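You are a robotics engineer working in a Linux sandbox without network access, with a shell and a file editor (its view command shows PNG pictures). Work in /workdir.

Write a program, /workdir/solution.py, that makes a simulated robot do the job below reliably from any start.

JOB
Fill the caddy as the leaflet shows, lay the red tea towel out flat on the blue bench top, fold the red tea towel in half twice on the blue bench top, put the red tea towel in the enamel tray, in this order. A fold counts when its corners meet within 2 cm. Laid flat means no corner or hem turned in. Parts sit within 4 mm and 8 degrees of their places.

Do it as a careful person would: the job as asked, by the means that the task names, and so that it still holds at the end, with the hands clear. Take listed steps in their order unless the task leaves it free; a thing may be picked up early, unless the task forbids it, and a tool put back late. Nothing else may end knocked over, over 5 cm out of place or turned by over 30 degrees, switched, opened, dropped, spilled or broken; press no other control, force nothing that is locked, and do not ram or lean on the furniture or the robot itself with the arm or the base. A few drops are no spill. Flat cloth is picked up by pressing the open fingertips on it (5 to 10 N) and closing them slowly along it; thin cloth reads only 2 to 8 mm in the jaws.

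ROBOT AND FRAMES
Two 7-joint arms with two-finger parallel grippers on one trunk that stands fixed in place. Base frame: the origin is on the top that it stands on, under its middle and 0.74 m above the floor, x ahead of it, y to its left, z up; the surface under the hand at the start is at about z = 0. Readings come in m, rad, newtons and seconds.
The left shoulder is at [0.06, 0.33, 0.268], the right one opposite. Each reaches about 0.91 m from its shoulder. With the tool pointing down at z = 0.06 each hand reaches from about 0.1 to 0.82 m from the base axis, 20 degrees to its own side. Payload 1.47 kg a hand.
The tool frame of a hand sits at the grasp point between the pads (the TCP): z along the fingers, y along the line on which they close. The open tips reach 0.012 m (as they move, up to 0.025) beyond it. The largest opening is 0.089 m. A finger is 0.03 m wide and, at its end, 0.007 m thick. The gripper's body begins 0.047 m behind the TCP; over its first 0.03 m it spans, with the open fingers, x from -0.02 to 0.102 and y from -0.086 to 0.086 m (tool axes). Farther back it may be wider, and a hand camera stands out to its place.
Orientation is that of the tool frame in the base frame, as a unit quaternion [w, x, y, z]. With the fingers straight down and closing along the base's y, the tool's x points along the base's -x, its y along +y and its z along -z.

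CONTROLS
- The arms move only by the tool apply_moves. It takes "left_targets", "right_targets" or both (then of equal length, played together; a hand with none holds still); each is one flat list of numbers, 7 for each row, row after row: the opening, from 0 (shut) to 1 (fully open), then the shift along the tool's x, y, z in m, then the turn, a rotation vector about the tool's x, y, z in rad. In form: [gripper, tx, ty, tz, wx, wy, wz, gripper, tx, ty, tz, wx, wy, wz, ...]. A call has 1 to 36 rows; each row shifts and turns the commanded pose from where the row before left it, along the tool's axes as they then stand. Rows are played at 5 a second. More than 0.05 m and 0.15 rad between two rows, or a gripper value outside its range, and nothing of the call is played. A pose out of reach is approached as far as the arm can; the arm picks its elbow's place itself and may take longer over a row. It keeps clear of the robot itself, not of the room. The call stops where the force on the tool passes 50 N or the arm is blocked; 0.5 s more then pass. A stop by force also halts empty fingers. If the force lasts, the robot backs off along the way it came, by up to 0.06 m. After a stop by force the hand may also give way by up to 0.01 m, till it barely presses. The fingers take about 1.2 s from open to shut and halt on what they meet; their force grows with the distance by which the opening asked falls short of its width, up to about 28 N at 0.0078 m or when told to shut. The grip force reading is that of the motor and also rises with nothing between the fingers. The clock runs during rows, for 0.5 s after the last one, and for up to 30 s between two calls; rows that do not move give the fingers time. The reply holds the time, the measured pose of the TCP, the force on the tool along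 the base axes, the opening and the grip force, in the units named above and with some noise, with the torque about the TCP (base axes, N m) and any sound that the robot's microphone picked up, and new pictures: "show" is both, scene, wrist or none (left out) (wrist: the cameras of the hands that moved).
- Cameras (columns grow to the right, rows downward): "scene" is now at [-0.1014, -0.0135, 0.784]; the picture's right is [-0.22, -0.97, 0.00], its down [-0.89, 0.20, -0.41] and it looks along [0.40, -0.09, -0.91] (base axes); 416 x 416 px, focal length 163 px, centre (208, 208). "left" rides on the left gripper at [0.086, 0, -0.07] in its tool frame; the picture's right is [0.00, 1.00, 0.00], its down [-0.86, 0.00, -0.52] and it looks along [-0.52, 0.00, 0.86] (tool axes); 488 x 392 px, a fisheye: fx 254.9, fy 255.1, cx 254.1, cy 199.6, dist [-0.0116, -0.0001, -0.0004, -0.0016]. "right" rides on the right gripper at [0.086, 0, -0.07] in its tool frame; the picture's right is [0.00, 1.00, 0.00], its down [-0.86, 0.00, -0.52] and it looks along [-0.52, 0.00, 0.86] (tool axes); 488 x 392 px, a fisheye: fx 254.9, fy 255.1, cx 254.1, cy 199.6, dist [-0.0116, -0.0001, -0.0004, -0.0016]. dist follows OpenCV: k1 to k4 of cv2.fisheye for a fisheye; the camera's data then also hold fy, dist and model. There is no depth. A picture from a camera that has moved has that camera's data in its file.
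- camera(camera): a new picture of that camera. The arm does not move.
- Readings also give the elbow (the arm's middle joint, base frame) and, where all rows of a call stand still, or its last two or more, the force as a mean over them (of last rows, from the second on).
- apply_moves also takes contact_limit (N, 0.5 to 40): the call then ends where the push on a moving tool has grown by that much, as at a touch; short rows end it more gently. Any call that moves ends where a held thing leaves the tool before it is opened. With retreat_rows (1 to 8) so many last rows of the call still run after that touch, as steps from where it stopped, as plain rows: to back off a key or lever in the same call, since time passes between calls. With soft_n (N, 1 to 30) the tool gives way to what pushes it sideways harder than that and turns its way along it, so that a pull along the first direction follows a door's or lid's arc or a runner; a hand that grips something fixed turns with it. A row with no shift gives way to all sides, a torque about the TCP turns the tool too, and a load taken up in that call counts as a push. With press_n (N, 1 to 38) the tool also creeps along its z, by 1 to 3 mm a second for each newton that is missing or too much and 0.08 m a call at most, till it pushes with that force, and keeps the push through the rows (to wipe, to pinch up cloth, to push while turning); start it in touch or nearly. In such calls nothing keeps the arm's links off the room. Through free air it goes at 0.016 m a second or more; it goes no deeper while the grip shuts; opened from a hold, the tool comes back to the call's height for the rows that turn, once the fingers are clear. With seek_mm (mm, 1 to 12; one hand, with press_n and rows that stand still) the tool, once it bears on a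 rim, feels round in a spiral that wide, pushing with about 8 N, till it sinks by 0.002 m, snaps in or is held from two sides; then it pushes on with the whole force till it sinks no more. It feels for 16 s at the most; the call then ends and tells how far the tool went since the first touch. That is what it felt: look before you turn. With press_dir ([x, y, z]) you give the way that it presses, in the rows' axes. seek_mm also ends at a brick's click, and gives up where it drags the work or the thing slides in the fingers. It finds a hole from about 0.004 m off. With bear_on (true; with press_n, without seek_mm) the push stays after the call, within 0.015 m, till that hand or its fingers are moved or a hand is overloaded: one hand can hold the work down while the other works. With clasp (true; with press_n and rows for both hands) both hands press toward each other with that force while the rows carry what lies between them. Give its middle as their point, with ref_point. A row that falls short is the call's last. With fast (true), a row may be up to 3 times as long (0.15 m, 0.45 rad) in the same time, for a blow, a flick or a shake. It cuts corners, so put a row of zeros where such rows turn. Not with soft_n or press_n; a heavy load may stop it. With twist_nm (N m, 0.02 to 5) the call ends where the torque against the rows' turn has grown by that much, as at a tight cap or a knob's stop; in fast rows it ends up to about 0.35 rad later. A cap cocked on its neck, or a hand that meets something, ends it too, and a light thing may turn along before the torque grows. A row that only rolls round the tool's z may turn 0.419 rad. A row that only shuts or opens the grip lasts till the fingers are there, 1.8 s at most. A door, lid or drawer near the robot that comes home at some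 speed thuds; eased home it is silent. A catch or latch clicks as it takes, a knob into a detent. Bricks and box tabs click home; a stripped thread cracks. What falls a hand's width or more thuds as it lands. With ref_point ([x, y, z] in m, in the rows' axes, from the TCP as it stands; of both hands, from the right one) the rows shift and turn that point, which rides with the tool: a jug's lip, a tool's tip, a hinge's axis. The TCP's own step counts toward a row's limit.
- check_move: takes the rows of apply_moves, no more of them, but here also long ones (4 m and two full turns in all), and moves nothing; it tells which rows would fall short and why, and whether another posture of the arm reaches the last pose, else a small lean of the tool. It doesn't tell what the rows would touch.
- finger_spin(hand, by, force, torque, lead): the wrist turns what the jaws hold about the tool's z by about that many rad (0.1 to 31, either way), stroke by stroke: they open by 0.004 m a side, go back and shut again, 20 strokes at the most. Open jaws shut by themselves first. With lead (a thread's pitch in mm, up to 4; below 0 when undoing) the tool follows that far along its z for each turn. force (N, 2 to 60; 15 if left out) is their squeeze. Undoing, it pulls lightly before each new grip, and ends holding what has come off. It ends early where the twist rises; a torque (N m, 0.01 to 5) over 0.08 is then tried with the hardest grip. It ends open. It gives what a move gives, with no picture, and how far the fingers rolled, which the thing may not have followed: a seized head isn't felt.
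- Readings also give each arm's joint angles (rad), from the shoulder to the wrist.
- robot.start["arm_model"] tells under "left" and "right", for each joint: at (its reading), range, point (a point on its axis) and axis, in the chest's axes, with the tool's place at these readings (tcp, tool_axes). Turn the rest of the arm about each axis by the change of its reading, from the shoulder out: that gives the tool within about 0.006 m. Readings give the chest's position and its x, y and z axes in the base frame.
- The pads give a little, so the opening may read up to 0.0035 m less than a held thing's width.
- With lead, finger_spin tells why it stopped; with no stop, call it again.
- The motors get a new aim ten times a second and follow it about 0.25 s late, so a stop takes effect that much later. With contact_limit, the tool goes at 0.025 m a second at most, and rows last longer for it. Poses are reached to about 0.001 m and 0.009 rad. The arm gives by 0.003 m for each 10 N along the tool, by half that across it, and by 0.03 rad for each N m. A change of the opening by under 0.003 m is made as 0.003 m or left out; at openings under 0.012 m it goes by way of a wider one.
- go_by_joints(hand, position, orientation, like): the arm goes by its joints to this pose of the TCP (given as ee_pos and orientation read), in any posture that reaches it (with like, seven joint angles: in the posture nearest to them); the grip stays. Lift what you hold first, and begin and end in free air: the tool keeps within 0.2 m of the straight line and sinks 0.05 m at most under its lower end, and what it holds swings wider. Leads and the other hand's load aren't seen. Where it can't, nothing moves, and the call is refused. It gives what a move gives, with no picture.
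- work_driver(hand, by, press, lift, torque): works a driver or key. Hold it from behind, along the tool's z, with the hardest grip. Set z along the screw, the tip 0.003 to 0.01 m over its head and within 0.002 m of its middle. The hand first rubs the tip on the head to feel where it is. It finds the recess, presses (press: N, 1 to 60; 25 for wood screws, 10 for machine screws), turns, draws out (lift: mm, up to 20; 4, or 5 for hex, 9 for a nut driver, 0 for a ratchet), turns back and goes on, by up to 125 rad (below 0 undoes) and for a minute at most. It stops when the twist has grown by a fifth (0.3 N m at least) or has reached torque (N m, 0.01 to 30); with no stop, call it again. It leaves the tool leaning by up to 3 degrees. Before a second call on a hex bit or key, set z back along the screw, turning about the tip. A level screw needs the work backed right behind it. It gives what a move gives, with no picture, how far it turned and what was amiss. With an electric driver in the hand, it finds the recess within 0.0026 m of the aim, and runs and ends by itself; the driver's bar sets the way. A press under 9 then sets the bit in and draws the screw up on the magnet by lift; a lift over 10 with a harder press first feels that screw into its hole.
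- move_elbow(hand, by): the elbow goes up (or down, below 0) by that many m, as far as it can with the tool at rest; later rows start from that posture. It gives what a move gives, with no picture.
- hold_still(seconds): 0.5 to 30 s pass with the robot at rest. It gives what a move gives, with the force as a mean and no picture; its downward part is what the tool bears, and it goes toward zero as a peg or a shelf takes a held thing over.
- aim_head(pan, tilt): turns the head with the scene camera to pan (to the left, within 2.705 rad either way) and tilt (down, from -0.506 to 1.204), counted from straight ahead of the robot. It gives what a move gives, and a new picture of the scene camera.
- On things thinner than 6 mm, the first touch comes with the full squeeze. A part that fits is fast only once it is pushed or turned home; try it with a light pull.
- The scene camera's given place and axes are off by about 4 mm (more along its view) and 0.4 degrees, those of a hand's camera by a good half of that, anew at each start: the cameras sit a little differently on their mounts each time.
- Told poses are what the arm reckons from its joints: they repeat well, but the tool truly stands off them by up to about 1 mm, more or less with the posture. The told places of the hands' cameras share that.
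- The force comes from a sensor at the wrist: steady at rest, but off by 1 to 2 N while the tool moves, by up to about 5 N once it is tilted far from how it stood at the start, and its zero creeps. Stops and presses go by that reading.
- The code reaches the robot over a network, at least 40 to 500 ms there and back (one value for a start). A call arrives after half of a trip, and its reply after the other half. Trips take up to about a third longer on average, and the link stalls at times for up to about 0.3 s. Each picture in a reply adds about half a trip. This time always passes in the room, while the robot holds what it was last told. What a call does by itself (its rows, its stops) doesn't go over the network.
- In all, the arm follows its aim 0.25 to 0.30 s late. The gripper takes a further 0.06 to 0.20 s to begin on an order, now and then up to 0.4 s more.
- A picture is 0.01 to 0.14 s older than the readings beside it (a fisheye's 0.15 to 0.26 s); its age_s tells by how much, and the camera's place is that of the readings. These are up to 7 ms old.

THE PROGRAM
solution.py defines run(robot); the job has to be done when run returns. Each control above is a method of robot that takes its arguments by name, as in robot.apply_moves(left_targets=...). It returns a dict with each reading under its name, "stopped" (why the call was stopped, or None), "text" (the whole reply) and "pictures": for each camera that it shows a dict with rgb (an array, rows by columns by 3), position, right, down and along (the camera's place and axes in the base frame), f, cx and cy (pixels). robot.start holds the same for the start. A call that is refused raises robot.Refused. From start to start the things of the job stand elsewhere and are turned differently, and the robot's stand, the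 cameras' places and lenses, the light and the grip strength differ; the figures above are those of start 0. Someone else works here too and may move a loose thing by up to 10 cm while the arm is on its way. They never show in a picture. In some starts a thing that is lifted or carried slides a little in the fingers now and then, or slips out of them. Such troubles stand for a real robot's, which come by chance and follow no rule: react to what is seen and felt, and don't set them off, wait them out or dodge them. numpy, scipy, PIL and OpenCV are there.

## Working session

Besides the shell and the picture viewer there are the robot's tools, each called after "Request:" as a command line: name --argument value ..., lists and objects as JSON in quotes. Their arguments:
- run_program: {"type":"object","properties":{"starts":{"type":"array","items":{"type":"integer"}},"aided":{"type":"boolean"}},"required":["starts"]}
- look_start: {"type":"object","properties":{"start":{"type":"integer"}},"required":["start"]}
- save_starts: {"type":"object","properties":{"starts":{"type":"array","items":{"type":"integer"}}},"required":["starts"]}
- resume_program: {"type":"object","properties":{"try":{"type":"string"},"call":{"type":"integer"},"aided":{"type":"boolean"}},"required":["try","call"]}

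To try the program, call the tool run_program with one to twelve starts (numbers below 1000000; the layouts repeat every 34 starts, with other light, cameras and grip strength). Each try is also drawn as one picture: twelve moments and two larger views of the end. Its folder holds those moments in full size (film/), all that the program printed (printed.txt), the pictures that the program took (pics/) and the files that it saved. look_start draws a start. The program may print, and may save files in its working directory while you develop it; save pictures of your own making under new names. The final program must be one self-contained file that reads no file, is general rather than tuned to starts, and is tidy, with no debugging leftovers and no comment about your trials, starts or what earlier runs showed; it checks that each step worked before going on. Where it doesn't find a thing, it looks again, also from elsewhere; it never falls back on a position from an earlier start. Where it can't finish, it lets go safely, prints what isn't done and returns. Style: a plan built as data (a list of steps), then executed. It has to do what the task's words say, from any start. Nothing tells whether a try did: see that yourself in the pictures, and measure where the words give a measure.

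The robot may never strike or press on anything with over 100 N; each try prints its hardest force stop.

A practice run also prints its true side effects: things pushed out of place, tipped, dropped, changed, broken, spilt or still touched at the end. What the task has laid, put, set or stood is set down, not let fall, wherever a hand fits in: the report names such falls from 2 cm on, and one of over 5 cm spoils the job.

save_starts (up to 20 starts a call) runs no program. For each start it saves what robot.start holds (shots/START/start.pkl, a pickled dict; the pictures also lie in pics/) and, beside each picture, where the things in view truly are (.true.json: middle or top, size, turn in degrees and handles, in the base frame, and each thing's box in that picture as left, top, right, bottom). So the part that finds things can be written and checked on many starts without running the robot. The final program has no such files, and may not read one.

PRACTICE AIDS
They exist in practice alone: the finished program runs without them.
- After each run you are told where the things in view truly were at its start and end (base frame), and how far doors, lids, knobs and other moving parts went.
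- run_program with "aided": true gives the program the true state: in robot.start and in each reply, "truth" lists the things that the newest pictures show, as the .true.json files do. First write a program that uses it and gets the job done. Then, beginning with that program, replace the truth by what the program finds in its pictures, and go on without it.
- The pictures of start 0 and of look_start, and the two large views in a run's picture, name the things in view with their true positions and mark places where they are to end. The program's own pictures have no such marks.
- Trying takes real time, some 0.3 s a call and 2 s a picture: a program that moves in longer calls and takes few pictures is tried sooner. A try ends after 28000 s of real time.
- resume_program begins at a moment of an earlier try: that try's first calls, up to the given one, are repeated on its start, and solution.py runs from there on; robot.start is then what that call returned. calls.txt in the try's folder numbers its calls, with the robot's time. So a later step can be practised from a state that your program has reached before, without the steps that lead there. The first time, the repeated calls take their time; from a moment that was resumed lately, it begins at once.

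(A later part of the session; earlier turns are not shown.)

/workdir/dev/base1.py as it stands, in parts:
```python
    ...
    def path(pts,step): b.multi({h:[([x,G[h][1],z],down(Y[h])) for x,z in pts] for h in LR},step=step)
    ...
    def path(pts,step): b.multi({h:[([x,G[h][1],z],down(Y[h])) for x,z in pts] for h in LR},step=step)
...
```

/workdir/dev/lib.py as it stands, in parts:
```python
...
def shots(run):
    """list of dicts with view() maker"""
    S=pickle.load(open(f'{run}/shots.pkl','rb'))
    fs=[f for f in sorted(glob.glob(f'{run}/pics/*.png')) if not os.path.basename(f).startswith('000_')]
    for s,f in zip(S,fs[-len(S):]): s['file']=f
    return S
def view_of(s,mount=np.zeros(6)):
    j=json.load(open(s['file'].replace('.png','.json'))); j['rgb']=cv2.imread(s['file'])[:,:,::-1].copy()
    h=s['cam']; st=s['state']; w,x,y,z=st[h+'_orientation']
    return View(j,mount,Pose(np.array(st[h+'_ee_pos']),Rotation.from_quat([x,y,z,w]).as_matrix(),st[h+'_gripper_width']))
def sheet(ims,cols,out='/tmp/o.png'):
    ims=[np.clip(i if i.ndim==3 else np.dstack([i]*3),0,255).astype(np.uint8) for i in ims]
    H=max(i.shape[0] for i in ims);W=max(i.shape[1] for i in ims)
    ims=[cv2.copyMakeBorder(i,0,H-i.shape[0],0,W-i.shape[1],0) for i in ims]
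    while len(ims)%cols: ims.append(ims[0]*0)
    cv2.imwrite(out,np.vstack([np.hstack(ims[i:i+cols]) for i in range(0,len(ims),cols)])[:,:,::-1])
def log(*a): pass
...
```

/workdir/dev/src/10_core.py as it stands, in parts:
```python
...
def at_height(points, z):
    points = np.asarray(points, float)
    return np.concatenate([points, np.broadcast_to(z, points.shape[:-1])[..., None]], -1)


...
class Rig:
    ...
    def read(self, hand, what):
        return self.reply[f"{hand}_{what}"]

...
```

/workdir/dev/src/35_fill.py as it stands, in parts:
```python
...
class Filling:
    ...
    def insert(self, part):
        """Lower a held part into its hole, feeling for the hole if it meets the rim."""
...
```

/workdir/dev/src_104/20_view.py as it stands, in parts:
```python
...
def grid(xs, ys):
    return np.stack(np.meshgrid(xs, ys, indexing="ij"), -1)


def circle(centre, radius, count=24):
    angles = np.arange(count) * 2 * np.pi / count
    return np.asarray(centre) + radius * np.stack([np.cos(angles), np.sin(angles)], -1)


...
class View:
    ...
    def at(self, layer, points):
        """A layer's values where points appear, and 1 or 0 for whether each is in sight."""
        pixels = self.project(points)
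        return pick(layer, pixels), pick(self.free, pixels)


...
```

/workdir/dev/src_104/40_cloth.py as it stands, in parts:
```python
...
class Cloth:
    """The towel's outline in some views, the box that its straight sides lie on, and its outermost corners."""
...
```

```bash
cd /workdir; cat dev/src/30_caddy.py; grep -n -B8 -A8 "50 N\|passed\|force" runs/113_start419/log.txt | cut -c1-200 | head -60
```

```text
# ---------------------------------------------------------------- seeing the caddy and its parts

UP = vec(0, 0, 1)
Kind = namedtuple("Kind", "radius side painted height grip_z hole_radius")
BOTTLE = Kind(radius=0.021, side=0.09, painted=0.09, height=0.13, grip_z=0.087, hole_radius=0.0217)
POT = Kind(radius=0.016, side=0.066, painted=0.046, height=0.07, grip_z=0.06, hole_radius=0.0167)
CADDY_SIZE, CADDY_TOP, CADDY_FLOOR = vec(0.12, 0.188), 0.034, 0.008
SHEET_WIDTH, SHEET_TOP, SHEET_SLOPE = 0.42, 0.265, 0.5      # the leaflet leans back by that much of its height
WOOD = Colour((0.12, -0.15, -0.12), (0.06, 0.075, 0.19))
CHROME = Colour((-0.09, 0.05, 0.33), (0.05, 0.045, 0.27))

# What the leaflet shows: each part with its hole, in the caddy's own frame, and its colour.
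Part = namedtuple("Part", "name kind hole colour")
LEAFLET = [
    Part("relish bottle", BOTTLE, (-0.031, 0.0627), Colour((0.2, -0.04, -0.7), (0.12, 0.1, 0.2))),
    Part("mustard bottle", BOTTLE, (-0.031, 0), Colour((0.12, -1.05, -0.22), (0.08, 0.3, 0.25))),
    Part("tomato sauce bottle", BOTTLE, (-0.031, -0.0627), Colour((0.9, 0.04, -0.62), (0.2, 0.1, 0.25))),
    Part("herb pot", POT, (0.031, 0.0627), Colour((-0.56, -0.1, -0.58), (0.11, 0.1, 0.25))),
    Part("pepper pot", POT, (0.031, 0), Colour((-0.25, 0.18, -0.85), (0.12, 0.08, 0.22))),
    Part("salt pot", POT, (0.031, -0.0627), Colour((-0.11, 0.07, 0.05), (0.055, 0.04, 0.22))),
]
Found = namedtuple("Found", "foot axis score")      # the middle of a part's bottom, and the way to its top


def hole_of(part, caddy):
    return caddy[:2] + turned(part.hole, caddy[2])


def rims(parts, caddy):
    return at_height([circle(hole_of(part, caddy), part.kind.hole_radius) for part in parts], CADDY_TOP)


def fit_caddy(views, empty, caddy):
    """The caddy's (x, y, angle) near a guess, measured on the holes still empty; or None."""
    caddy, found = fit_edges(views, lambda values, view: rims(empty, values), caddy, vec(0.005, 0.005, 0.02))
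    return caddy if found[0] > 0.7 or found.mean() > 0.6 else None


def match_caddy(views, last=None):
    """The caddy's rough (x, y, angle) by its wood; if it was seen before, it has not been turned round."""
    def wood(local):
        holes = [np.linalg.norm(local - part.hole, axis=-1) < part.kind.hole_radius for part in LEAFLET]
        return (np.abs(local) < CADDY_SIZE / 2).all(-1) & ~np.any(holes, 0)

    angles = rad(np.arange(0, 360, 3)) if last is None else last[2] + rad(np.arange(-60, 61, 3))
    plan = Plan(views, lambda view: view.like(WOOD), ((0.2, 0.65), (-1.0, -0.3)), CADDY_TOP)
    caddy, fit = plan.match(wood, CADDY_SIZE, angles)
    if fit < 0.15:
        raise Failed("the caddy is not in sight")
    return caddy


def calibrate_camera(views, caddy):
    """The correction of the camera's mount by which views from several sides agree on the caddy's holes."""
    def curves(values, view):
        view.remount(values[3:])
        return rims(LEAFLET, values)

    values, found = fit_edges(views, curves, vec(caddy, np.zeros(6)), vec(0.01, 0.01, 0.05, [0.002] * 3, [0.005] * 3))
    if found.mean() < 0.8:
        raise Failed("the caddy's holes are not in sight")
    return values[3:]


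def find_sheet(views):
    """The middle of the leaflet's lower edge, and the way that it faces."""
    plan = Plan(views, lambda view: 1 - view.like(BENCH), ((-0.02, 0.32), (-1.1, -0.35)), 0, step=0.004)
    return plan.match(lambda local: (local[..., 0] < 0) & (local[..., 0] > -0.04) & (np.abs(local[..., 1]) < SHEET_WIDTH / 2),
                      (0.056, SHEET_WIDTH), rad(np.arange(-20, 21, 2)))[0]


def facing(view, feet, axis, kind):
    """For parts at feet: the directions toward the camera and to the side, and the sine and cosine of the view."""
    sight = view.eye - feet - axis * kind.side / 2
    sight /= np.linalg.norm(sight, axis=-1, keepdims=True)
    side = np.cross(axis, sight)
    sine = np.linalg.norm(side, axis=-1, keepdims=True) + 1e-6
    return np.cross(side / sine, axis), side / sine, sine[..., 0], sight @ axis


def top_colour(part):
    return part.colour if part.kind is BOTTLE else CHROME


def likeness(views, part, feet, axis):
    """How well the views show the part at each of the feet: its colours within its outline and not around it."""
    kind, r = part.kind, part.kind.radius
    flank = [(*(r * ray(a)), z * kind.painted) for a in (-0.8, 0, 0.8) for z in (0.1, 0.35, 0.6, 0.9)]
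    top = [(*point, kind.side + (0.004 if axis[2] else -0.006)) for point in circle((0, 0), 0.6 * r, 6)]
    top += [(0, 0, z) for z in (0.1, 0.11, 0.12) if kind is BOTTLE]
    ring = [(0, side * (r + 0.006), z * kind.side) for side in (-1, 1) for z in (0.15, 0.5, 0.9)]
    if axis[2]:
        ring += [(r + 0.006, 0, -0.004), (-r - 0.006, 0, kind.side + 0.01)]
    else:
        ring += [(0, side * 0.013, z) for side in (-1, 1) for z in (-0.012, max(kind.height - 0.004, kind.side + 0.016))]
        ring += [(0, 0, -0.014), (0, 0, kind.height + 0.014)]
    sums = np.zeros((2, 3, len(feet)))
    for view in views:
        front, side, sine, cosine = facing(view, feet, axis, kind)
        body, lid = view.like(part.colour), view.like(top_colour(part))
        for row, (samples, layer, weight) in enumerate([(flank, body, sine ** 2), (top, lid, cosine > -0.3),
                                                        (ring, np.maximum(body, lid), 1)]):
            f, s, z = np.array(samples).T[..., None, None]
            value, seen = view.at(layer, feet + f * front + s * side + z * axis)
            sums[:, row] += (value * seen).mean(0) * weight, seen.mean(0) * weight
    flank, top, ring = sums[0] / (sums[1] + [[0.02], [0.1], [0.1]])
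    return np.sqrt((flank + 0.02) * (top + 0.02)) - 0.7 * ring


def likeliest(views, part, feet, axes):
    scores = np.array([likeness(views, part, feet, axis) for axis in axes])
    which, where = np.unravel_index(scores.argmax(), scores.shape)
    return Found(feet[where], axes[which], scores.max())


def fit_part(views, part, found):
    """A found part's place, measured on its two sides and the front of its bottom."""
    kind, heights, arc = part.kind, np.linspace(0.012, part.kind.side - 0.008, 12), np.linspace(-1.2, 1.2, 12)
    lines = [(0 * arc, 0 * arc + 1, heights), (0 * arc, 0 * arc - 1, heights), (np.cos(arc), np.sin(arc), 0 * arc + 0.001)]

    def pose(values):
        return Found(found.foot + vec(values[:2], 0), spin(values[2] * UP) @ found.axis, found.score)

    def outline(values, view):
        foot, axis, _ = pose(values)
        front, side, _, _ = facing(view, foot, axis, kind)
        return np.array([foot + kind.radius * (np.outer(f, front) + np.outer(s, side)) + np.outer(z, axis)
                         for f, s, z in lines])

    return pose(fit_edges(views, outline, np.zeros(3), vec(0.004, 0.004, 0.1), (4, 3, 2))[0])


def find_part(views, part, places):
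    """Where a part stands among the places on the bench, or lies, if that fits clearly better."""
    near = at_height(grid(*[np.arange(-0.006, 0.0061, 0.002)] * 2).reshape(-1, 2), 0)
    best = likeliest(views, part, at_height(places, 0), [UP])
    best = likeliest(views, part, best.foot + near, [UP])
    if best.score < 0.62:
        lying = likeliest(views, part, at_height(places, part.kind.radius), at_height(circle((0, 0), 1, 24), 0))
        lying = likeliest(views, part, lying.foot + near, [spin(turn * UP) @ lying.axis for turn in (-0.1, 0, 0.1)])
        best = lying if lying.score > best.score + 0.11 else best
    return fit_part(views, part, best)
22-    err [1.2 1.5 0. ] tilt 0
23-  #12 apply r [0.3022, -0.5577, 0.0875] F [-0.1, 0.1, 0.5] w 0.062 0.0 t 24.8 elb [ 0.05 -0.32  0.57]
24-  #13 apply r [0.3019, -0.5577, 0.0875] F [-0.2, -0.1, 0.1] w 0.0416 27.4 t 27.0 elb [ 0.05 -0.32  0.57]
25-  #14 apply r [0.3019, -0.5573, 0.2347] F [0.1, -0.1, -1.6] w 0.0416 27.2 t 28.9 elb [-0.   -0.27  0.55]
26-  #15 apply r [0.4788, -0.5761, 0.2348] F [-0.1, 0.0, -1.6] w 0.0416 27.3 t 30.7 elb [ 0.12 -0.36  0.56]
27-  #16 pic 4 right
28-OVER [1.2 0.6]
29-  #17 apply r [0.4781, -0.5753, 0.1394] F [0.1, 0.1, -1.2] w 0.0416 26.9 t 32.3 elb [ 0.14 -0.38  0.55]
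30:  >> stopped in row 6 (right hand): the force on the tool changed by as much as was asked; the commanded pose now lies on the row's line, as far along as the tool got
31-  #18 apply r [0.4778, -0.5755, 0.0956] F [0.0, 0.1, -1.4] w 0.0416 27.3 t 35.1 elb [ 0.16 -0.39  0.54]
32-DEPTH 0.0086 4
33-  #19 apply r [0.4779, -0.5755, 0.0957] F [0.1, 0.1, 0.1] w 0.0537 0.1 t 36.3 elb [ 0.16 -0.39  0.54]
34-  #20 apply r [0.4777, -0.5746, 0.1402] F [0.1, -0.3, -0.2] w 0.0537 0.1 t 37.4 elb [ 0.14 -0.38  0.55]
35-  #21 apply r [0.4782, -0.5758, 0.2008] F [-0.1, -0.1, -0.2] w 0.0537 0.1 t 38.6 elb [ 0.12 -0.37  0.56]
36-  #22 pic 5 right
37-SEATED 0.73 err [1.2 2.1 0. ] tilt 0
38-STEP put the mustard bottle in the caddy call 22
--
44-    err [-0.   2.8  0. ] tilt 0
45-  #26 apply r [0.3342, -0.6304, 0.0864] F [0.0, 0.2, 0.2] w 0.0616 0.2 t 45.0 elb [ 0.1  -0.38  0.56]
46-  #27 apply r [0.3341, -0.6302, 0.0865] F [0.0, 0.1, 0.3] w 0.0411 27.3 t 47.0 elb [ 0.1  -0.38  0.56]
47-  #28 apply r [0.3339, -0.6296, 0.2346] F [-0.1, 0.3, -1.5] w 0.0411 26.8 t 48.9 elb [ 0.05 -0.32  0.57]
48-  #29 apply r [0.4833, -0.6375, 0.2356] F [0.4, -0.2, -1.6] w 0.0411 27.3 t 50.5 elb [ 0.14 -0.39  0.55]
49-  #30 pic 7 right
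50-OVER [ 0.8 -0. ]
51-  #31 apply r [0.4829, -0.6376, 0.1385] F [0.2, 0.4, -1.4] w 0.0411 27.4 t 52.2 elb [ 0.16 -0.41  0.54]
52:  >> stopped in row 6 (right hand): the force on the tool changed by as much as was asked; the commanded pose now lies on the row's line, as far along as the tool got
53-  #32 apply r [0.4829, -0.6385, 0.0945] F [-0.1, 0.4, 0.6] w 0.0411 27.2 t 55.0 elb [ 0.18 -0.42  0.53]
54-DEPTH 0.0075 4
55-  #33 apply r [0.4829, -0.6385, 0.0944] F [0.1, -0.1, 0.4] w 0.0537 0.1 t 56.2 elb [ 0.18 -0.42  0.53]
56-  #34 apply r [0.4824, -0.6373, 0.1397] F [0.0, 0.1, -0.1] w 0.0537 0.0 t 57.2 elb [ 0.16 -0.41  0.54]
57-  #35 apply r [0.4833, -0.6375, 0.1998] F [0.2, 0.0, 0.1] w 0.0537 0.1 t 58.5 elb [ 0.15 -0.4   0.55]
58-  #36 pic 8 right
59-SEATED 0.86 err [0.3 3.4 0. ] tilt 0
60-STEP put the tomato sauce bottle in the caddy call 36
--
66-    err [0.7 1.3 0. ] tilt 0
67-  #40 apply r [0.3447, -0.4739, 0.0872] F [0.0, 0.0, 0.4] w 0.0616 0.2 t 65.2 elb [ 0.04 -0.32  0.56]
68-  #41 apply r [0.3448, -0.4739, 0.0871] F [0.5, 0.2, 0.4] w 0.0416 28.0 t 67.1 elb [ 0.04 -0.32  0.56]
69-  #42 apply r [0.3455, -0.4734, 0.2354] F [-0.2, 0.1, -1.2] w 0.0416 27.6 t 68.9 elb [-0.03 -0.28  0.55]
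70-  #43 apply r [0.4857, -0.7013, 0.2339] F [0.2, 0.0, -0.7] w 0.0416 28.2 t 71.4 elb [ 0.17 -0.42  0.53]
71-  #44 pic 10 right
72-OVER [-0.6 -1.5]
73-  #45 apply r [0.4861, -0.7014, 0.1389] F [0.2, 0.0, -0.8] w 0.0416 27.7 t 73.0 elb [ 0.19 -0.43  0.52]
74:  >> stopped in row 6 (right hand): the force on the tool changed by as much as was asked; the commanded pose now lies on the row's line, as far along as the tool got
75-  #46 apply r [0.4855, -0.7016, 0.0949] F [-0.1, -0.3, 0.6] w 0.0416 27.9 t 75.7 elb [ 0.2  -0.43  0.51]
76-DEPTH 0.0079 4
77-  #47 apply r [0.4855, -0.7016, 0.0948] F [-0.1, -0.1, 0.5] w 0.0537 0.3 t 76.9 elb [ 0.2  -0.43  0.51]
78-  #48 apply r [0.485, -0.7007, 0.1393] F [-0.1, 0.0, 0.0] w 0.0537 0.1 t 78.0 elb [ 0.19 -0.42  0.52]
79-  #49 apply r [0.4852, -0.7014, 0.2007] F [-0.3, 0.3, 0.5] w 0.0537 0.1 t 79.2 elb [ 0.18 -0.42  0.53]
80-  #50 pic 11 right
81-SEATED 0.83 err [0.4 1.3 0. ] tilt 0
82-STEP put the herb pot in the caddy call 50
--
127-  #83 apply r [0.3951, -0.5749, 0.1402] F [-0.6, -0.2, 1.0] w 0.0517 0.1 t 146.5 elb [ 0.09 -0.36  0.56]
128-  #84 pic 22 right
129-STILL 0.51 0.51 err [0.4 1.1 0. ] tilt 90
130-    err [0.6 1.4 0. ] tilt 90
131-  #85 apply r [0.3953, -0.5745, 0.028] F [-0.2, -0.1, 0.6] w 0.0517 0.0 t 152.3 elb [ 0.15 -0.41  0.54]
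132-  #86 apply r [0.3953, -0.5745, 0.0283] F [-0.3, 0.1, 1.2] w 0.0317 28.0 t 153.8 elb [ 0.15 -0.41  0.54]
```

```bash
cd /workdir; grep -h ">>" runs/113_start419/log.txt | cut -c1-60 | sort | uniq -c; grep -n -B9 -A6 "overload\|50\.[0-9] N\|too high\|backed" runs/113_start419/log.txt | cut -c1-220 | head -50; for d in runs/113_start*; do echo == $d; grep -E "TOPPLED|TROUBLE|RETRY|FAILED|to \[" $d/log.txt | cut -c1-130 | head -8; awk '/TOPPLED/{p=1;n=$2} p&&/FOUND/&&$2==n{print; c++} c>=2{exit}' $d/log.txt | cut -c1-140; done
```

```text
      1   >> stopped in row 17 (right hand): the force on the tool c
      1   >> stopped in row 20 (right hand): the force on the tool p
      1   >> stopped in row 5 (right hand): the held thing left the 
      6   >> stopped in row 6 (right hand): the force on the tool ch
== runs/113_start412
NOT TOPPLED tomato sauce bottle Cramped('an elbow has no room for a move')
TROUBLE stopped in row 6 (right hand): the held thing left the tool; the commanded pose is now the measured one
== runs/113_start413
TROUBLE stopped in row 6 (right hand): the held thing left the tool; the commanded pose is now the measured one
pose [ 0.1687 -0.4206  0.06  ] yaw 15 lean 25 to [ 0.38 -0.45  0.06] yaw 49
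TOPPLED salt pot [-0.5    0.866 -0.   ]
pose [ 0.2969 -0.4496  0.027 ] yaw 117 lean 5 to [ 0.3483 -0.6191  0.053 ] yaw -81
TROUBLE stopped in row 6 (right hand): the held thing left the tool; the commanded pose is now the measured one
FOUND salt pot [ 0.3209 -0.4968  0.016 ] [-0.4482  0.8939  0.    ] 0.86 err [-1.8 -1.5  0. ] tilt 90
FOUND salt pot [ 0.3209 -0.4969  0.016 ] [-0.4526  0.8917  0.    ] 0.88 err [-1.9 -1.7  0. ] tilt 90
== runs/113_start414
TOPPLED tomato sauce bottle [-0. -1. -0.]
pose [ 0.3275 -0.581   0.0312] yaw -87 lean 25 to [ 0.3209 -0.4398  0.0842] yaw -95
TROUBLE something is in the way of the tomato sauce bottle
pose [ 0.3244 -0.5277  0.0312] yaw 93 lean 25 to [ 0.3209 -0.4398  0.0842] yaw -95
pose [ 0.3006 -0.3981  0.0312] yaw -89 lean 25 to [ 0.2939 -0.5305  0.0842] yaw -112
FOUND tomato sauce bottle [ 0.3285 -0.6107  0.021 ] [-0.0415  0.9991  0.    ] 0.84 err [-0.2 18.2  0. ] tilt 90
FOUND tomato sauce bottle [ 0.3227 -0.4969  0.021 ] [ 0.0576 -0.9983  0.    ] 0.86 err [0.4 2.2 0. ] tilt 90
== runs/113_start415
TOPPLED relish bottle [-0.7071  0.7071 -0.    ]
pose [ 0.2897 -0.5175  0.0291] yaw 121 lean 15 to [ 0.3684 -0.5055  0.0803] yaw -102
FOUND relish bottle [ 0.3454 -0.5781  0.021 ] [-0.6724  0.7402  0.    ] 0.87 err [ 2.7 -1.   0. ] tilt 90
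FOUND relish bottle [ 0.3457 -0.5776  0.021 ] [-0.6824  0.731   0.    ] 0.88 err [ 2.4 -1.1  0. ] tilt 90
== runs/113_start419
TOPPLED herb pot [ 0.5    0.866 -0.   ]
pose [ 0.3949 -0.5746  0.028 ] yaw 60 lean -15 to [ 0.309  -0.5598  0.028 ] yaw -43
pose [ 0.3358 -0.5823  0.0291] yaw -40 lean 15 to [ 0.3766 -0.5873  0.0551] yaw -75
TROUBLE stopped in row 5 (right hand): the held thing left the tool; the commanded pose is now the measured one
FOUND herb pot [ 0.3858 -0.5902  0.016 ] [0.4997 0.8662 0.    ] 0.52 err [0.3 1.1 0. ] tilt 90
FOUND herb pot [ 0.3859 -0.5902  0.016 ] [0.4995 0.8663 0.    ] 0.49 err [0.4 1.1 0. ] tilt 90
== runs/113_start422
TOPPLED tomato sauce bottle [ 0.866  0.5   -0.   ]
pose [ 0.3222 -0.5548  0.0312] yaw 30 lean 25 to [ 0.3768 -0.5603  0.0842] yaw -72
FOUND tomato sauce bottle [ 0.2487 -0.5967  0.021 ] [0.8689 0.4949 0.    ] 0.95 err [-0.9 -0.5  0. ] tilt 90
FOUND tomato sauce bottle [ 0.2491 -0.5966  0.021 ] [0.8678 0.4969 0.    ] 0.95 err [-0.5 -0.3  0. ] tilt 90
== runs/113_start426
TOPPLED herb pot [-0.7071  0.7071 -0.    ]
pose [ 0.3522 -0.7407  0.0312] yaw 134 lean 25 to [ 0.3761 -0.5853  0.0572] yaw -75
FOUND herb pot [ 0.392  -0.7815  0.016 ] [-0.6995  0.7146  0.    ] 0.48 err [-1.5  0.5  0. ] tilt 90
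FOUND herb pot [ 0.3922 -0.7816  0.016 ] [-0.6999  0.7143  0.    ] 0.49 err [-1.3  0.4  0. ] tilt 90
== runs/113_start428
TOPPLED mustard bottle [-1. -0. -0.]
pose [ 0.2768 -0.802   0.0312] yaw 179 lean 25 to [ 0.4064 -0.5604  0.0842] yaw -69
FOUND mustard bottle [ 0.3608 -0.8033  0.021 ] [-0.9999  0.0125  0.    ] 0.96 err [-2.2  0.5  0. ] tilt 90
FOUND mustard bottle [ 0.361  -0.8033  0.021 ] [-0.9999  0.0153  0.    ] 0.97 err [-2.   0.7  0. ] tilt 90
== runs/113_start431
TOPPLED pepper pot [ 0.2588 -0.9659 -0.    ]
pose [ 0.3211 -0.7344  0.0312] yaw -74 lean 25 to [ 0.2378 -0.5269  0.0572] yaw -121
FOUND pepper pot [ 0.3057 -0.6788  0.016 ] [ 0.2635 -0.9647  0.    ] 0.63 err [-2.1 -1.6  0. ] tilt 90
FOUND pepper pot [ 0.3055 -0.6793  0.016 ] [ 0.2715 -0.9624  0.    ] 0.63 err [-2. -2.  0.] tilt 90
== runs/113_start435
TOPPLED salt pot [ 0.866  0.5   -0.   ]
pose [ 0.3651 -0.5921  0.0291] yaw 44 lean 15 to [ 0.3372 -0.6482  0.0539] yaw -84
FOUND salt pot [ 0.3184 -0.6212  0.016 ] [0.8506 0.5258 0.    ] 0.88 err [-0.8 -0.8  0. ] tilt 90
FOUND salt pot [ 0.3182 -0.6211  0.016 ] [0.851  0.5252 0.    ] 0.90 err [-1.  -0.7  0. ] tilt 90
== runs/113_start438
TOPPLED pepper pot [-0.2588 -0.9659 -0.    ]
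TROUBLE the salt pot is not where it was
pose [ 0.362  -0.6533  0.0312] yaw -100 lean 25 to [ 0.2967 -0.5563  0.0572] yaw -116
TROUBLE there is no room for the hand at the salt pot
TROUBLE there is no room for the hand at the salt pot
TROUBLE there is no room for the hand at the salt pot
TROUBLE there is no room for the hand at the salt pot
TROUBLE there is no room for the hand at the salt pot
FOUND pepper pot [ 0.433  -0.8242  0.    ] [0. 0. 1.] 0.44 err [  68.  -193.2   19. ] tilt 90
FOUND pepper pot [ 0.4329 -0.8242  0.    ] [0. 0. 1.] 0.41 err [  67.9 -193.2   19. ] tilt 90
== runs/113_start441
TOPPLED salt pot [-0. -1. -0.]
pose [ 0.337  -0.6624  0.0312] yaw 91 lean 25 to [ 0.209  -0.5277  0.0572] yaw -126
FOUND salt pot [ 0.3368 -0.6519  0.016 ] [ 0.0069 -1.      0.    ] 0.86 err [0.1 0.1 0. ] tilt 90
FOUND salt pot [ 0.3376 -0.7196  0.016 ] [-0.0109  0.9999  0.    ] 0.85 err [0.2 2.4 0. ] tilt 90
```

```bash
cd /workdir; grep -n -B12 -A10 "stopped in row 20" runs/113_start419/log.txt | cut -c1-240; cat > /tmp/a.py <<'E'
import sys; sys.path.insert(0,'dev')
from lib import *
L=open('runs/113_start438/log.txt').read().split('\n')
i=[k for k,l in enumerate(L) if l.startswith('TOPPLED')][0]
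idx=[int(l.split()[2]) for l in L[i:] if ' pic ' in l][:6]; print(idx)
S=shots('runs/113_start438')
sheet([cv2.imread(S[i]['file'])[:,:,::-1] for i in idx],3)
E
python3 /tmp/a.py
```

```text
123-FOUND pepper pot [ 0.3266 -0.7821  0.    ] [0. 0. 1.] 0.84 err [-0.4  1.9  0. ] tilt 0
124-FOUND salt pot [ 0.391  -0.7504  0.    ] [0. 0. 1.] 0.77 err [0.  1.6 0. ] tilt 0
125-pose [ 0.3949 -0.5746  0.028 ] yaw 60 lean -15 to [ 0.309  -0.5598  0.028 ] yaw -43
126-  #82 go_by r [0.3952, -0.5745, 0.2097] F [0.0, 0.1, 0.5] w 0.0695 0.1 t 145.4 elb [ 0.08 -0.34  0.57]
127-  #83 apply r [0.3951, -0.5749, 0.1402] F [-0.6, -0.2, 1.0] w 0.0517 0.1 t 146.5 elb [ 0.09 -0.36  0.56]
128-  #84 pic 22 right
129-STILL 0.51 0.51 err [0.4 1.1 0. ] tilt 90
130-    err [0.6 1.4 0. ] tilt 90
131-  #85 apply r [0.3953, -0.5745, 0.028] F [-0.2, -0.1, 0.6] w 0.0517 0.0 t 152.3 elb [ 0.15 -0.41  0.54]
132-  #86 apply r [0.3953, -0.5745, 0.0283] F [-0.3, 0.1, 1.2] w 0.0317 28.0 t 153.8 elb [ 0.15 -0.41  0.54]
133-  #87 apply r [0.394, -0.5748, 0.2071] F [0.1, 0.0, -0.4] w 0.0317 27.5 t 156.0 elb [ 0.07 -0.34  0.57]
134-  #88 apply r [0.3097, -0.56, 0.2083] F [-0.1, -0.2, 0.0] w 0.0317 28.2 t 160.5 elb [-0.   -0.21  0.53]
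135:  >> stopped in row 20 (right hand): the force on the tool passed its limit at 50 N (the readings are from after the stop); the commanded pose is now the measured one
136-  #89 apply r [0.3072, -0.561, 0.0282] F [-0.8, 0.0, 0.3] w 0.0317 27.7 t 168.6 elb [ 0.1  -0.36  0.56]
137-  #90 apply r [0.3085, -0.5608, 0.0283] F [-0.1, 0.0, 0.6] w 0.0444 0.0 t 169.9 elb [ 0.1  -0.36  0.56]
138-  #91 apply r [0.2991, -0.552, 0.0714] F [0.1, -0.1, 0.5] w 0.0444 0.0 t 170.9 elb [ 0.05 -0.29  0.56]
139-  #92 apply r [0.2993, -0.553, 0.2007] F [-0.5, 0.0, 0.2] w 0.0444 0.1 t 172.3 elb [ 0.03 -0.24  0.55]
140-  #93 apply r [0.2997, -0.553, 0.2992] F [-0.1, 0.1, 0.1] w 0.0444 0.0 t 173.6 elb [ 0.02 -0.23  0.55]
141-  #94 go_by r [0.33, -0.7204, 0.33] F [0.2, 0.5, 0.3] w 0.0444 0.1 t 175.4 elb [ 0.09 -0.37  0.56]
142-  #95 pic 23 right
143-  #96 go_by r [0.4206, -0.63, 0.2699] F [0.4, 0.1, 0.8] w 0.0444 0.0 t 177.8 elb [ 0.09 -0.36  0.56]
144-  #97 pic 24 right
145-  #98 go_by r [0.3303, -0.5601, 0.3299] F [-0.1, 0.2, 0.5] w 0.0444 0.0 t 180.6 elb [ 0.   -0.29  0.56]
[19, 20, 21, 22, 23, 24]
```

View /tmp/o.png

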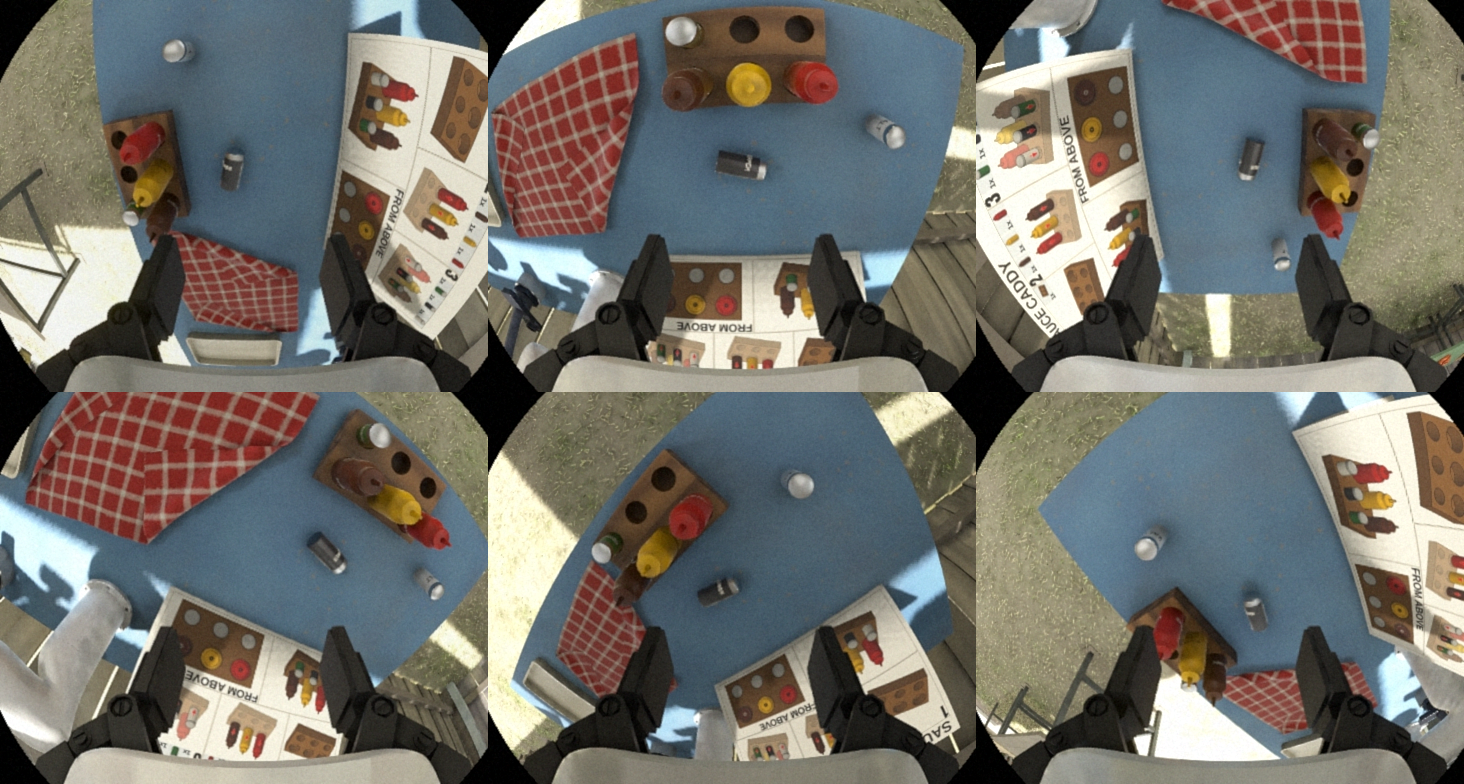

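```bash
cd /workdir; cat > dev/g2.py <<'E'
import sys,re,glob,ast,numpy as np
R=[]
for run in sys.argv[1].split(','):
  for d in sorted(glob.glob('runs/%s_start*'%run)):
    L=open(d+'/log.txt').read().split('\n')
    s=[i for i,l in enumerate(L) if l.startswith('STEP fold the towel in half again')]
    e=[i for i,l in enumerate(L) if l.startswith("STEP turn the towel's hems")]
    if not s or not e: continue
    C=lambda l: np.array(ast.literal_eval(re.search(r'\[\[.*?\]\]',l).group()))
    before=C([l for l in L[:s[-1]] if l.startswith('TOWEL')][-1]); part=L[s[-1]:e[0]]
    T=[C(l) for l in part if l.startswith('TOWEL')]
    P=[np.array(ast.literal_eval(re.search(r'\[.*?\]',l).group()))*1000 for l in part if ' apply r ' in l]
    B=[np.array([float(x) for x in re.findall(r'-?\d+\.?\d*',l)])*1000 for l in part if l.startswith('BELOW')][0]
    ang=float(re.search(r'SEEN \S+ \[.*?\] (\S+)',[l for l in L[:s[-1]] if 'SEEN' in l][-1]).group(1))
    near=np.argsort(before[:,0])[:2]; far=np.argsort(before[:,0])[2:]
    m=lambda c,i:c[i].mean(0); M,E=T[0],T[-1]
    k=[i for i,l in enumerate([l for l in part if ' apply r ' in l or l.startswith('BELOW')]) if l.startswith('BELOW')][0]
    r=[ang,P[2][1]-m(before,far)[1], P[k-1][1]-m(M,far)[1],m(M,far)[2]-P[k-1][2],m(M,far)[0]-P[k-1][0], B[3]-M[near,1].min(),B[3]-m(M,near)[1], m(E,near)[1]-m(M,near)[1], P[k][1]-m(E,far)[1], m(E,far)[1]-m(E,near)[1], m(E,far)[0]-m(E,near)[0]]
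    R.append(r); F='ang %4.1f grasp %3.0f | mid hand-corner y %3.0f dz %3.0f dx %3.0f| seen-min %3.0f -mean %3.0f | low moves %3.0f | hand-corner end %3.0f | err y %3.0f x %3.0f'
    print('%8s'%d[5:].replace('_start',':'),F%tuple(r))
print('     std',F%tuple(np.std(R,0))); print('    mean',F%tuple(np.mean(R,0)))
E
python3 dev/g2.py 092,104,112,113
```

```text
 092:306 ang  0.0 grasp  51 | mid hand-corner y  45 dz  -5 dx -16| seen-min   5 -mean   2 | low moves   0 | hand-corner end  52 | err y   0 x   3
 092:307 ang  0.0 grasp  53 | mid hand-corner y  49 dz   0 dx  -1| seen-min   4 -mean   4 | low moves   0 | hand-corner end  54 | err y   2 x  -1
 092:310 ang  0.0 grasp  57 | mid hand-corner y  52 dz  -4 dx -15| seen-min   4 -mean   3 | low moves   0 | hand-corner end  57 | err y  -4 x   1
 092:313 ang  0.0 grasp  59 | mid hand-corner y  58 dz  -1 dx  -9| seen-min   0 -mean   0 | low moves  -4 | hand-corner end  61 | err y  -6 x   2
 092:314 ang  0.0 grasp  48 | mid hand-corner y  45 dz  -1 dx  -1| seen-min   5 -mean   1 | low moves   0 | hand-corner end  51 | err y   0 x   3
 092:316 ang -0.5 grasp  53 | mid hand-corner y  47 dz  -3 dx -15| seen-min   2 -mean   2 | low moves  -0 | hand-corner end  54 | err y  -1 x  -0
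 092:318 ang  0.0 grasp  55 | mid hand-corner y  52 dz  -3 dx -14| seen-min   3 -mean   2 | low moves  -8 | hand-corner end  54 | err y   6 x   6
 092:320 ang -0.5 grasp  59 | mid hand-corner y  56 dz  -6 dx -12| seen-min   1 -mean  -1 | low moves  -1 | hand-corner end  61 | err y -11 x   3
 092:322 ang  0.0 grasp  54 | mid hand-corner y  51 dz  -5 dx -14| seen-min   3 -mean   2 | low moves  -0 | hand-corner end  57 | err y  -4 x   2
 092:324 ang -0.5 grasp  50 | mid hand-corner y  48 dz   2 dx   2| seen-min   1 -mean  -1 | low moves  -6 | hand-corner end  51 | err y   6 x   6
 092:329 ang  0.5 grasp  55 | mid hand-corner y  52 dz  -3 dx -12| seen-min   2 -mean   1 | low moves   0 | hand-corner end  56 | err y  -4 x   4
 092:333 ang -1.0 grasp  54 | mid hand-corner y  49 dz  -4 dx -14| seen-min   3 -mean   2 | low moves   0 | hand-corner end  54 | err y  -1 x   0
104:1025 ang  0.0 grasp  54 | mid hand-corner y  48 dz  -7 dx -11| seen-min   4 -mean   3 | low moves  -7 | hand-corner end  52 | err y  10 x  -2
104:1026 ang  0.0 grasp  52 | mid hand-corner y  46 dz -10 dx -13| seen-min   3 -mean   3 | low moves  -8 | hand-corner end  52 | err y  11 x   4
104:1035 ang -0.5 grasp  54 | mid hand-corner y  50 dz  -3 dx  -6| seen-min   7 -mean   4 | low moves  -5 | hand-corner end  53 | err y   7 x  -7
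104:1040 ang  0.5 grasp  52 | mid hand-corner y  38 dz -14 dx -20| seen-min   2 -mean   1 | low moves  -8 | hand-corner end  50 | err y  11 x   5
104:1041 ang  0.0 grasp  44 | mid hand-corner y  42 dz   1 dx   1| seen-min   2 -mean   1 | low moves   0 | hand-corner end  46 | err y   7 x  -3
 104:313 ang -0.5 grasp  50 | mid hand-corner y  42 dz  -4 dx -19| seen-min   2 -mean   1 | low moves   0 | hand-corner end  50 | err y   2 x  -8
 104:314 ang  0.0 grasp  46 | mid hand-corner y  44 dz   3 dx  -1| seen-min   6 -mean   3 | low moves  -6 | hand-corner end  47 | err y  12 x  -4
 104:318 ang  0.0 grasp  51 | mid hand-corner y  45 dz  -8 dx -14| seen-min   1 -mean   0 | low moves  -7 | hand-corner end  51 | err y   7 x  -1
 104:329 ang  0.0 grasp  52 | mid hand-corner y  46 dz  -3 dx  -5| seen-min   4 -mean   4 | low moves  -9 | hand-corner end  51 | err y  12 x   1
 112:310 ang  0.5 grasp  54 | mid hand-corner y  49 dz -11 dx -12| seen-min   1 -mean   0 | low moves -10 | hand-corner end  55 | err y  -1 x   7
 112:400 ang  0.0 grasp  51 | mid hand-corner y  43 dz -10 dx -14| seen-min   2 -mean   1 | low moves  -8 | hand-corner end  51 | err y   2 x   8
 112:401 ang  0.5 grasp  52 | mid hand-corner y  48 dz  -6 dx  -2| seen-min   0 -mean  -8 | low moves -12 | hand-corner end  50 | err y  -2 x  10
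 112:402 ang -0.5 grasp  48 | mid hand-corner y  44 dz  -5 dx  -7| seen-min   2 -mean  -1 | low moves  -2 | hand-corner end  50 | err y  -6 x   3
 112:403 ang  0.0 grasp  54 | mid hand-corner y  40 dz -15 dx -20| seen-min   6 -mean   4 | low moves -10 | hand-corner end  53 | err y   6 x   8
 112:404 ang -0.5 grasp  54 | mid hand-corner y  41 dz -13 dx -21| seen-min   3 -mean  -4 | low moves  -6 | hand-corner end  53 | err y  -8 x   6
 112:405 ang -0.5 grasp  52 | mid hand-corner y  45 dz -11 dx -15| seen-min   8 -mean   4 | low moves  -0 | hand-corner end  54 | err y  -5 x   0
 112:406 ang -1.5 grasp  52 | mid hand-corner y  48 dz  -3 dx  -8| seen-min   5 -mean   5 | low moves  -8 | hand-corner end  52 | err y   4 x   2
 112:407 ang -0.5 grasp  46 | mid hand-corner y  44 dz   2 dx  -1| seen-min   5 -mean   2 | low moves  -1 | hand-corner end  48 | err y  -1 x  -2
 112:408 ang  0.5 grasp  47 | mid hand-corner y  44 dz   2 dx   0| seen-min   2 -mean  -2 | low moves  -1 | hand-corner end  49 | err y  -6 x   4
 112:409 ang -1.0 grasp  43 | mid hand-corner y  41 dz   0 dx  -1| seen-min   3 -mean  -1 | low moves   0 | hand-corner end  46 | err y  -3 x  -2
 112:410 ang -0.5 grasp  46 | mid hand-corner y  45 dz   1 dx  -2| seen-min   5 -mean   2 | low moves   0 | hand-corner end  49 | err y  -3 x  -2
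 113:412 ang  0.0 grasp  52 | mid hand-corner y  45 dz -10 dx -14| seen-min   1 -mean   1 | low moves  -6 | hand-corner end  52 | err y   2 x  -2
 113:413 ang  0.0 grasp  49 | mid hand-corner y  46 dz   1 dx  -3| seen-min   0 -mean  -2 | low moves  -5 | hand-corner end  51 | err y  -2 x  -2
 113:414 ang  0.0 grasp  56 | mid hand-corner y  53 dz -10 dx -10| seen-min   4 -mean   2 | low moves  -6 | hand-corner end  56 | err y  -3 x   4
 113:415 ang  0.0 grasp  50 | mid hand-corner y  45 dz  -2 dx  -7| seen-min   4 -mean   3 | low moves  -7 | hand-corner end  48 | err y   8 x   0
 113:419 ang  0.0 grasp  46 | mid hand-corner y  44 dz  -1 dx  -2| seen-min  11 -mean   9 | low moves  -7 | hand-corner end  47 | err y  16 x  -2
 113:422 ang  0.0 grasp  51 | mid hand-corner y  43 dz -12 dx -17| seen-min   3 -mean   2 | low moves  -7 | hand-corner end  52 | err y   4 x  -2
 113:426 ang  0.0 grasp  49 | mid hand-corner y  44 dz  -9 dx -11| seen-min   7 -mean   6 | low moves -11 | hand-corner end  49 | err y  15 x   2
 113:428 ang  0.0 grasp  49 | mid hand-corner y  42 dz  -5 dx  -9| seen-min   1 -mean   0 | low moves -10 | hand-corner end  49 | err y   7 x   1
 113:431 ang  0.0 grasp  50 | mid hand-corner y  44 dz  -1 dx -12| seen-min   0 -mean  -2 | low moves  -1 | hand-corner end  51 | err y  -4 x -11
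 113:435 ang -0.5 grasp  47 | mid hand-corner y  44 dz   0 dx  -1| seen-min   2 -mean   1 | low moves  -1 | hand-corner end  49 | err y  -1 x  -2
 113:441 ang -0.5 grasp  44 | mid hand-corner y  42 dz  -2 dx   0| seen-min   4 -mean   1 | low moves  -2 | hand-corner end  45 | err y   4 x  -6
     std ang  0.4 grasp   4 | mid hand-corner y   4 dz   5 dx   7| seen-min   2 -mean   3 | low moves   4 | hand-corner end   4 | err y   6 x   4
    mean ang -0.2 grasp  51 | mid hand-corner y  46 dz  -4 dx  -9| seen-min   3 -mean   1 | low moves  -4 | hand-corner end  52 | err y   2 x   1
```

```bash
cd /workdir; cat > /tmp/a.py <<'E'
import sys,re,ast; sys.path.insert(0,'dev')
from lib import *
ims=[]
for r in ('113_start419','113_start426','113_start435'):
    L=open('runs/%s/log.txt'%r).read().split('\n')
    i=[k for k,l in enumerate(L) if l.startswith('BELOW')][-1]
    n=int(L[i-1].split()[2]); S=shots('runs/'+r); print(L[i],L[i+1][:130])
    v=view_of(S[n],S[n]['mount']); ims.append(cv2.imread(S[n]['file'])[:,:,::-1])
    c=Cloth([v]); t=np.array(S[n]['truth']['red tea towel']['own_corners']); t=t[np.argsort(t[:,0])[:2]]
    m=t.mean(0); P=at_height(grid(m[0]+np.arange(0.12,-0.04,-0.0005),m[1]+np.arange(0.2,-0.044,-0.0005)),0.003)
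    rgb=cv2.imread(S[n]['file'])[:,:,::-1].astype(np.float32)
    im=np.dstack([v.at(np.ascontiguousarray(rgb[...,k]),P)[0] for k in range(3)]).astype(np.uint8).copy()
    px=lambda p:(int((m[1]+0.2-p[1])/0.0005),int((m[0]+0.12-p[0])/0.0005))
    for p in c.outline: cv2.circle(im,px(p),0,(0,255,0))
    for p in t: cv2.circle(im,px(p),3,(255,255,0))
    ims.append(im)
sheet(ims[::2]+ims[1::2],3)
E
python3 /tmp/a.py; cat dev/src/20_view.py
```

```text
BELOW [ 0.31  -0.227] [ 0.314 -0.222] TOWEL fold the towel in half again  [[312, -229, 3], [315, -233, 1], [441, -185, 130], [438, -183, 132]] open 0.31 top 0.133 gaps 
BELOW [ 0.3075 -0.264 ] [ 0.312 -0.258] TOWEL fold the towel in half again  [[310, -265, 3], [311, -264, 1], [433, -222, 125], [423, -219, 120]] open 0.3 top 0.131 gaps 0
BELOW [ 0.3105 -0.2653] [ 0.33  -0.273] TOWEL fold the towel in half again  [[328, -273, 3], [327, -275, 1], [442, -224, 131], [441, -221, 131]] open 0.3 top 0.132 gaps 0


# ---------------------------------------------------------------- pictures

BENCH_COLOUR = vec(95, 135, 170)
Colour = namedtuple("Colour", "middle spread")      # as tones: log red/green, log blue/green, log brightness
BENCH = Colour((-0.31, 0.2, -0.05), (0.06, 0.06, 0.35))


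def grid(xs, ys):
    return np.stack(np.meshgrid(xs, ys, indexing="ij"), -1)


def circle(centre, radius, count=24):
    angles = np.arange(count) * 2 * np.pi / count
    return np.asarray(centre) + radius * np.stack([np.cos(angles), np.sin(angles)], -1)


def pick(image, pixels):
    """The values of an image at any array of places."""
    flat = pixels.reshape(-1, 2).astype(np.float32)
    rows = np.resize(flat, (-(-len(flat) // 1024), 1024, 2))
    values = cv2.remap(image, rows, None, cv2.INTER_LINEAR, borderMode=cv2.BORDER_CONSTANT)
    return values.reshape(-1, *image.shape[2:])[:len(flat)].reshape(*pixels.shape[:-1], *image.shape[2:])


class View:
    """One picture of a hand's camera, with its colours balanced on the bench top.

    mount corrects the camera's told place: a shift and a turn in the camera's own axes.
    """

    def __init__(self, picture, mount, tool):
        self.picture, self.layers = picture, {}
        self.remount(mount)
        rgb = picture["rgb"].astype(np.float32)
        self.free = self._free_pixels(rgb, tool)
        pixels = self.project(at_height(grid(np.arange(0.1, 0.55, 0.01), np.arange(-0.9, 0.3, 0.01)), 0))
        colours = pick(rgb, pixels)[pick(self.free, pixels) > 0.5]
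        bench = colours[(colours[:, 2] > 1.15 * colours[:, 0]) & (colours.max(1) < 250)]
        self.rgb = rgb * np.float32(BENCH_COLOUR / np.median(bench, 0) if len(bench) > 20 else 1)
        red, green, blue = np.log(cv2.GaussianBlur(self.rgb, (0, 0), 0.7) + 12).transpose(2, 0, 1)
        self.tone = np.dstack([red - green, blue - green, (red + green + blue) / 3 - np.log(BENCH_COLOUR + 12).mean()])

    def _free_pixels(self, rgb, tool):
        """1 where the picture shows the room, 0 on the hand and outside the lens's circle."""
        free = (cv2.erode(cv2.dilate(rgb.max(2), np.ones((5, 5))), np.ones((13, 13))) > 6).astype(np.float32)
        half, tip = tool.width / 2, tip_reach(tool.width)
        for side in (-1, 1):
            finger = [(x, side * (half + y), z) for x in (-0.018, 0.018)
                      for y, z in ((-0.002, tip + 0.002), (0.01, tip + 0.002), (-0.002, -0.045), (0.05, -0.04))]
            pixels = self.project(tool.point + np.array(finger) @ tool.axes.T)
            cv2.fillConvexPoly(free, cv2.convexHull(pixels.astype(np.int32)), 0)
        free[int(self.project(tool.point - 0.038 * tool.axes[:, 2])[1]):] = 0
        return free

    def remount(self, mount):
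        told = np.array([self.picture[key] for key in ("right", "down", "along")]).T
        self.eye, self.axes = np.array(self.picture["position"]) + told @ mount[:3], told @ spin(mount[3:])

    def project(self, points):
        x, y, z = np.moveaxis((points - self.eye) @ self.axes, -1, 0)
        radius = np.hypot(x, y) + 1e-9
        angle = np.arctan2(radius, z)
        scale = angle * np.polyval([*self.picture["dist"][::-1], 1], np.minimum(angle, 1.6) ** 2) / radius
        return np.stack([self.picture["cx"] + self.picture["f"] * x * scale,
                         self.picture["cy"] + self.picture["fy"] * y * scale], -1)

    def like(self, colour):
        """For each pixel, 0 to 1, how well it has a colour."""
        if colour not in self.layers:
            misfit = (((self.tone - colour.middle) / colour.spread) ** 2).sum(2)
            self.layers[colour] = (1 / (1 + (misfit / 7) ** 3)).astype(np.float32)
        return self.layers[colour]

    def at(self, layer, points):
        """A layer's values where points appear, and 1 or 0 for whether each is in sight."""
        pixels = self.project(points)
        return pick(layer, pixels), pick(self.free, pixels)


class Plan:
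    """A layer of the views (a function of a view) as it lies on a level plane, seen from above."""

    def __init__(self, views, layer, area, z, step=0.002):
        self.step, self.places = step, grid(np.arange(*area[0], step), np.arange(*area[1], step))
        values, seen = np.swapaxes([view.at(layer(view), at_height(self.places, z)) for view in views], 0, 1)
        self.seen = seen.max(0)
        self.value = (values * seen).sum(0) / (seen.sum(0) + 1e-3)

    def match(self, inside, size, angles):
        """The (x, y, angle) at which a flat shape fits best, and how well, up to 1."""
        offsets = np.arange(-int(length(size) / 2 / self.step) - 8, 0) * self.step
        offsets = grid(*[vec(offsets, 0, -offsets[::-1])] * 2)
        best = (-1, None)
        for angle in angles:
            local = turned(offsets, -angle)
            shape = inside(local)
            rest = ~shape & (np.abs(local) < np.array(size) / 2 + 0.012).all(-1)
            stencil = (shape / shape.sum() - rest / rest.sum()).astype(np.float32)
            fit = cv2.filter2D((self.value - 0.5) * self.seen, -1, stencil, borderType=cv2.BORDER_CONSTANT)
            if fit.max() > best[0]:
                best = (fit.max(), vec(self.places.reshape(-1, 2)[fit.argmax()], angle))
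        return best[1], best[0]


def fit_edges(views, curves, guess, slack, reaches=(5, 3, 2)):
    """Adjust a model's values, each within about its slack, till its curves lie on edges in the views.

    Gives the values and, for each curve, the share of its points that found an edge.
    """
    values = guess
    for reach in reaches:
        steps, marks = np.arange(-reach - 1, reach + 1.1, 0.25), []
        for view in views:
            pixels = view.project(curves(values, view))
            normals = np.gradient(pixels, axis=-2)[..., ::-1] * [1, -1]
            normals /= np.linalg.norm(normals, axis=-1, keepdims=True)
            tones = pick(view.tone, pixels[..., None, :] + normals[..., None, :] * steps[:, None])
            tones = np.exp(tones[..., 2:] / 2) * np.concatenate([tones[..., :2], 2 + 0 * tones[..., 2:]], -1)
            contrast = np.linalg.norm(tones[..., 8:, :] - tones[..., :-8, :], axis=-1)
            weight = pick(view.free, pixels) * np.clip(contrast.max(-1) / 0.1 - 0.5, 0, 1)
            marks.append((pixels + normals * steps[4:-4][contrast.argmax(-1), None], normals, weight))

        def misses(trial):
            return np.array([((view.project(curves(trial, view)) - edges) * normals).sum(-1)
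                             for view, (edges, normals, _) in zip(views, marks)])

        weights = np.array([weight for *_, weight in marks])
        values = least_squares(lambda trial: vec(weights.ravel() * np.arctan(misses(trial).ravel() / reach * 2) * reach,
                                                 (trial - guess) / slack * 2), values, x_scale=slack).x
    return values, (weights * (np.abs(misses(values)) < 1.2)).mean(-1).max(0)
```

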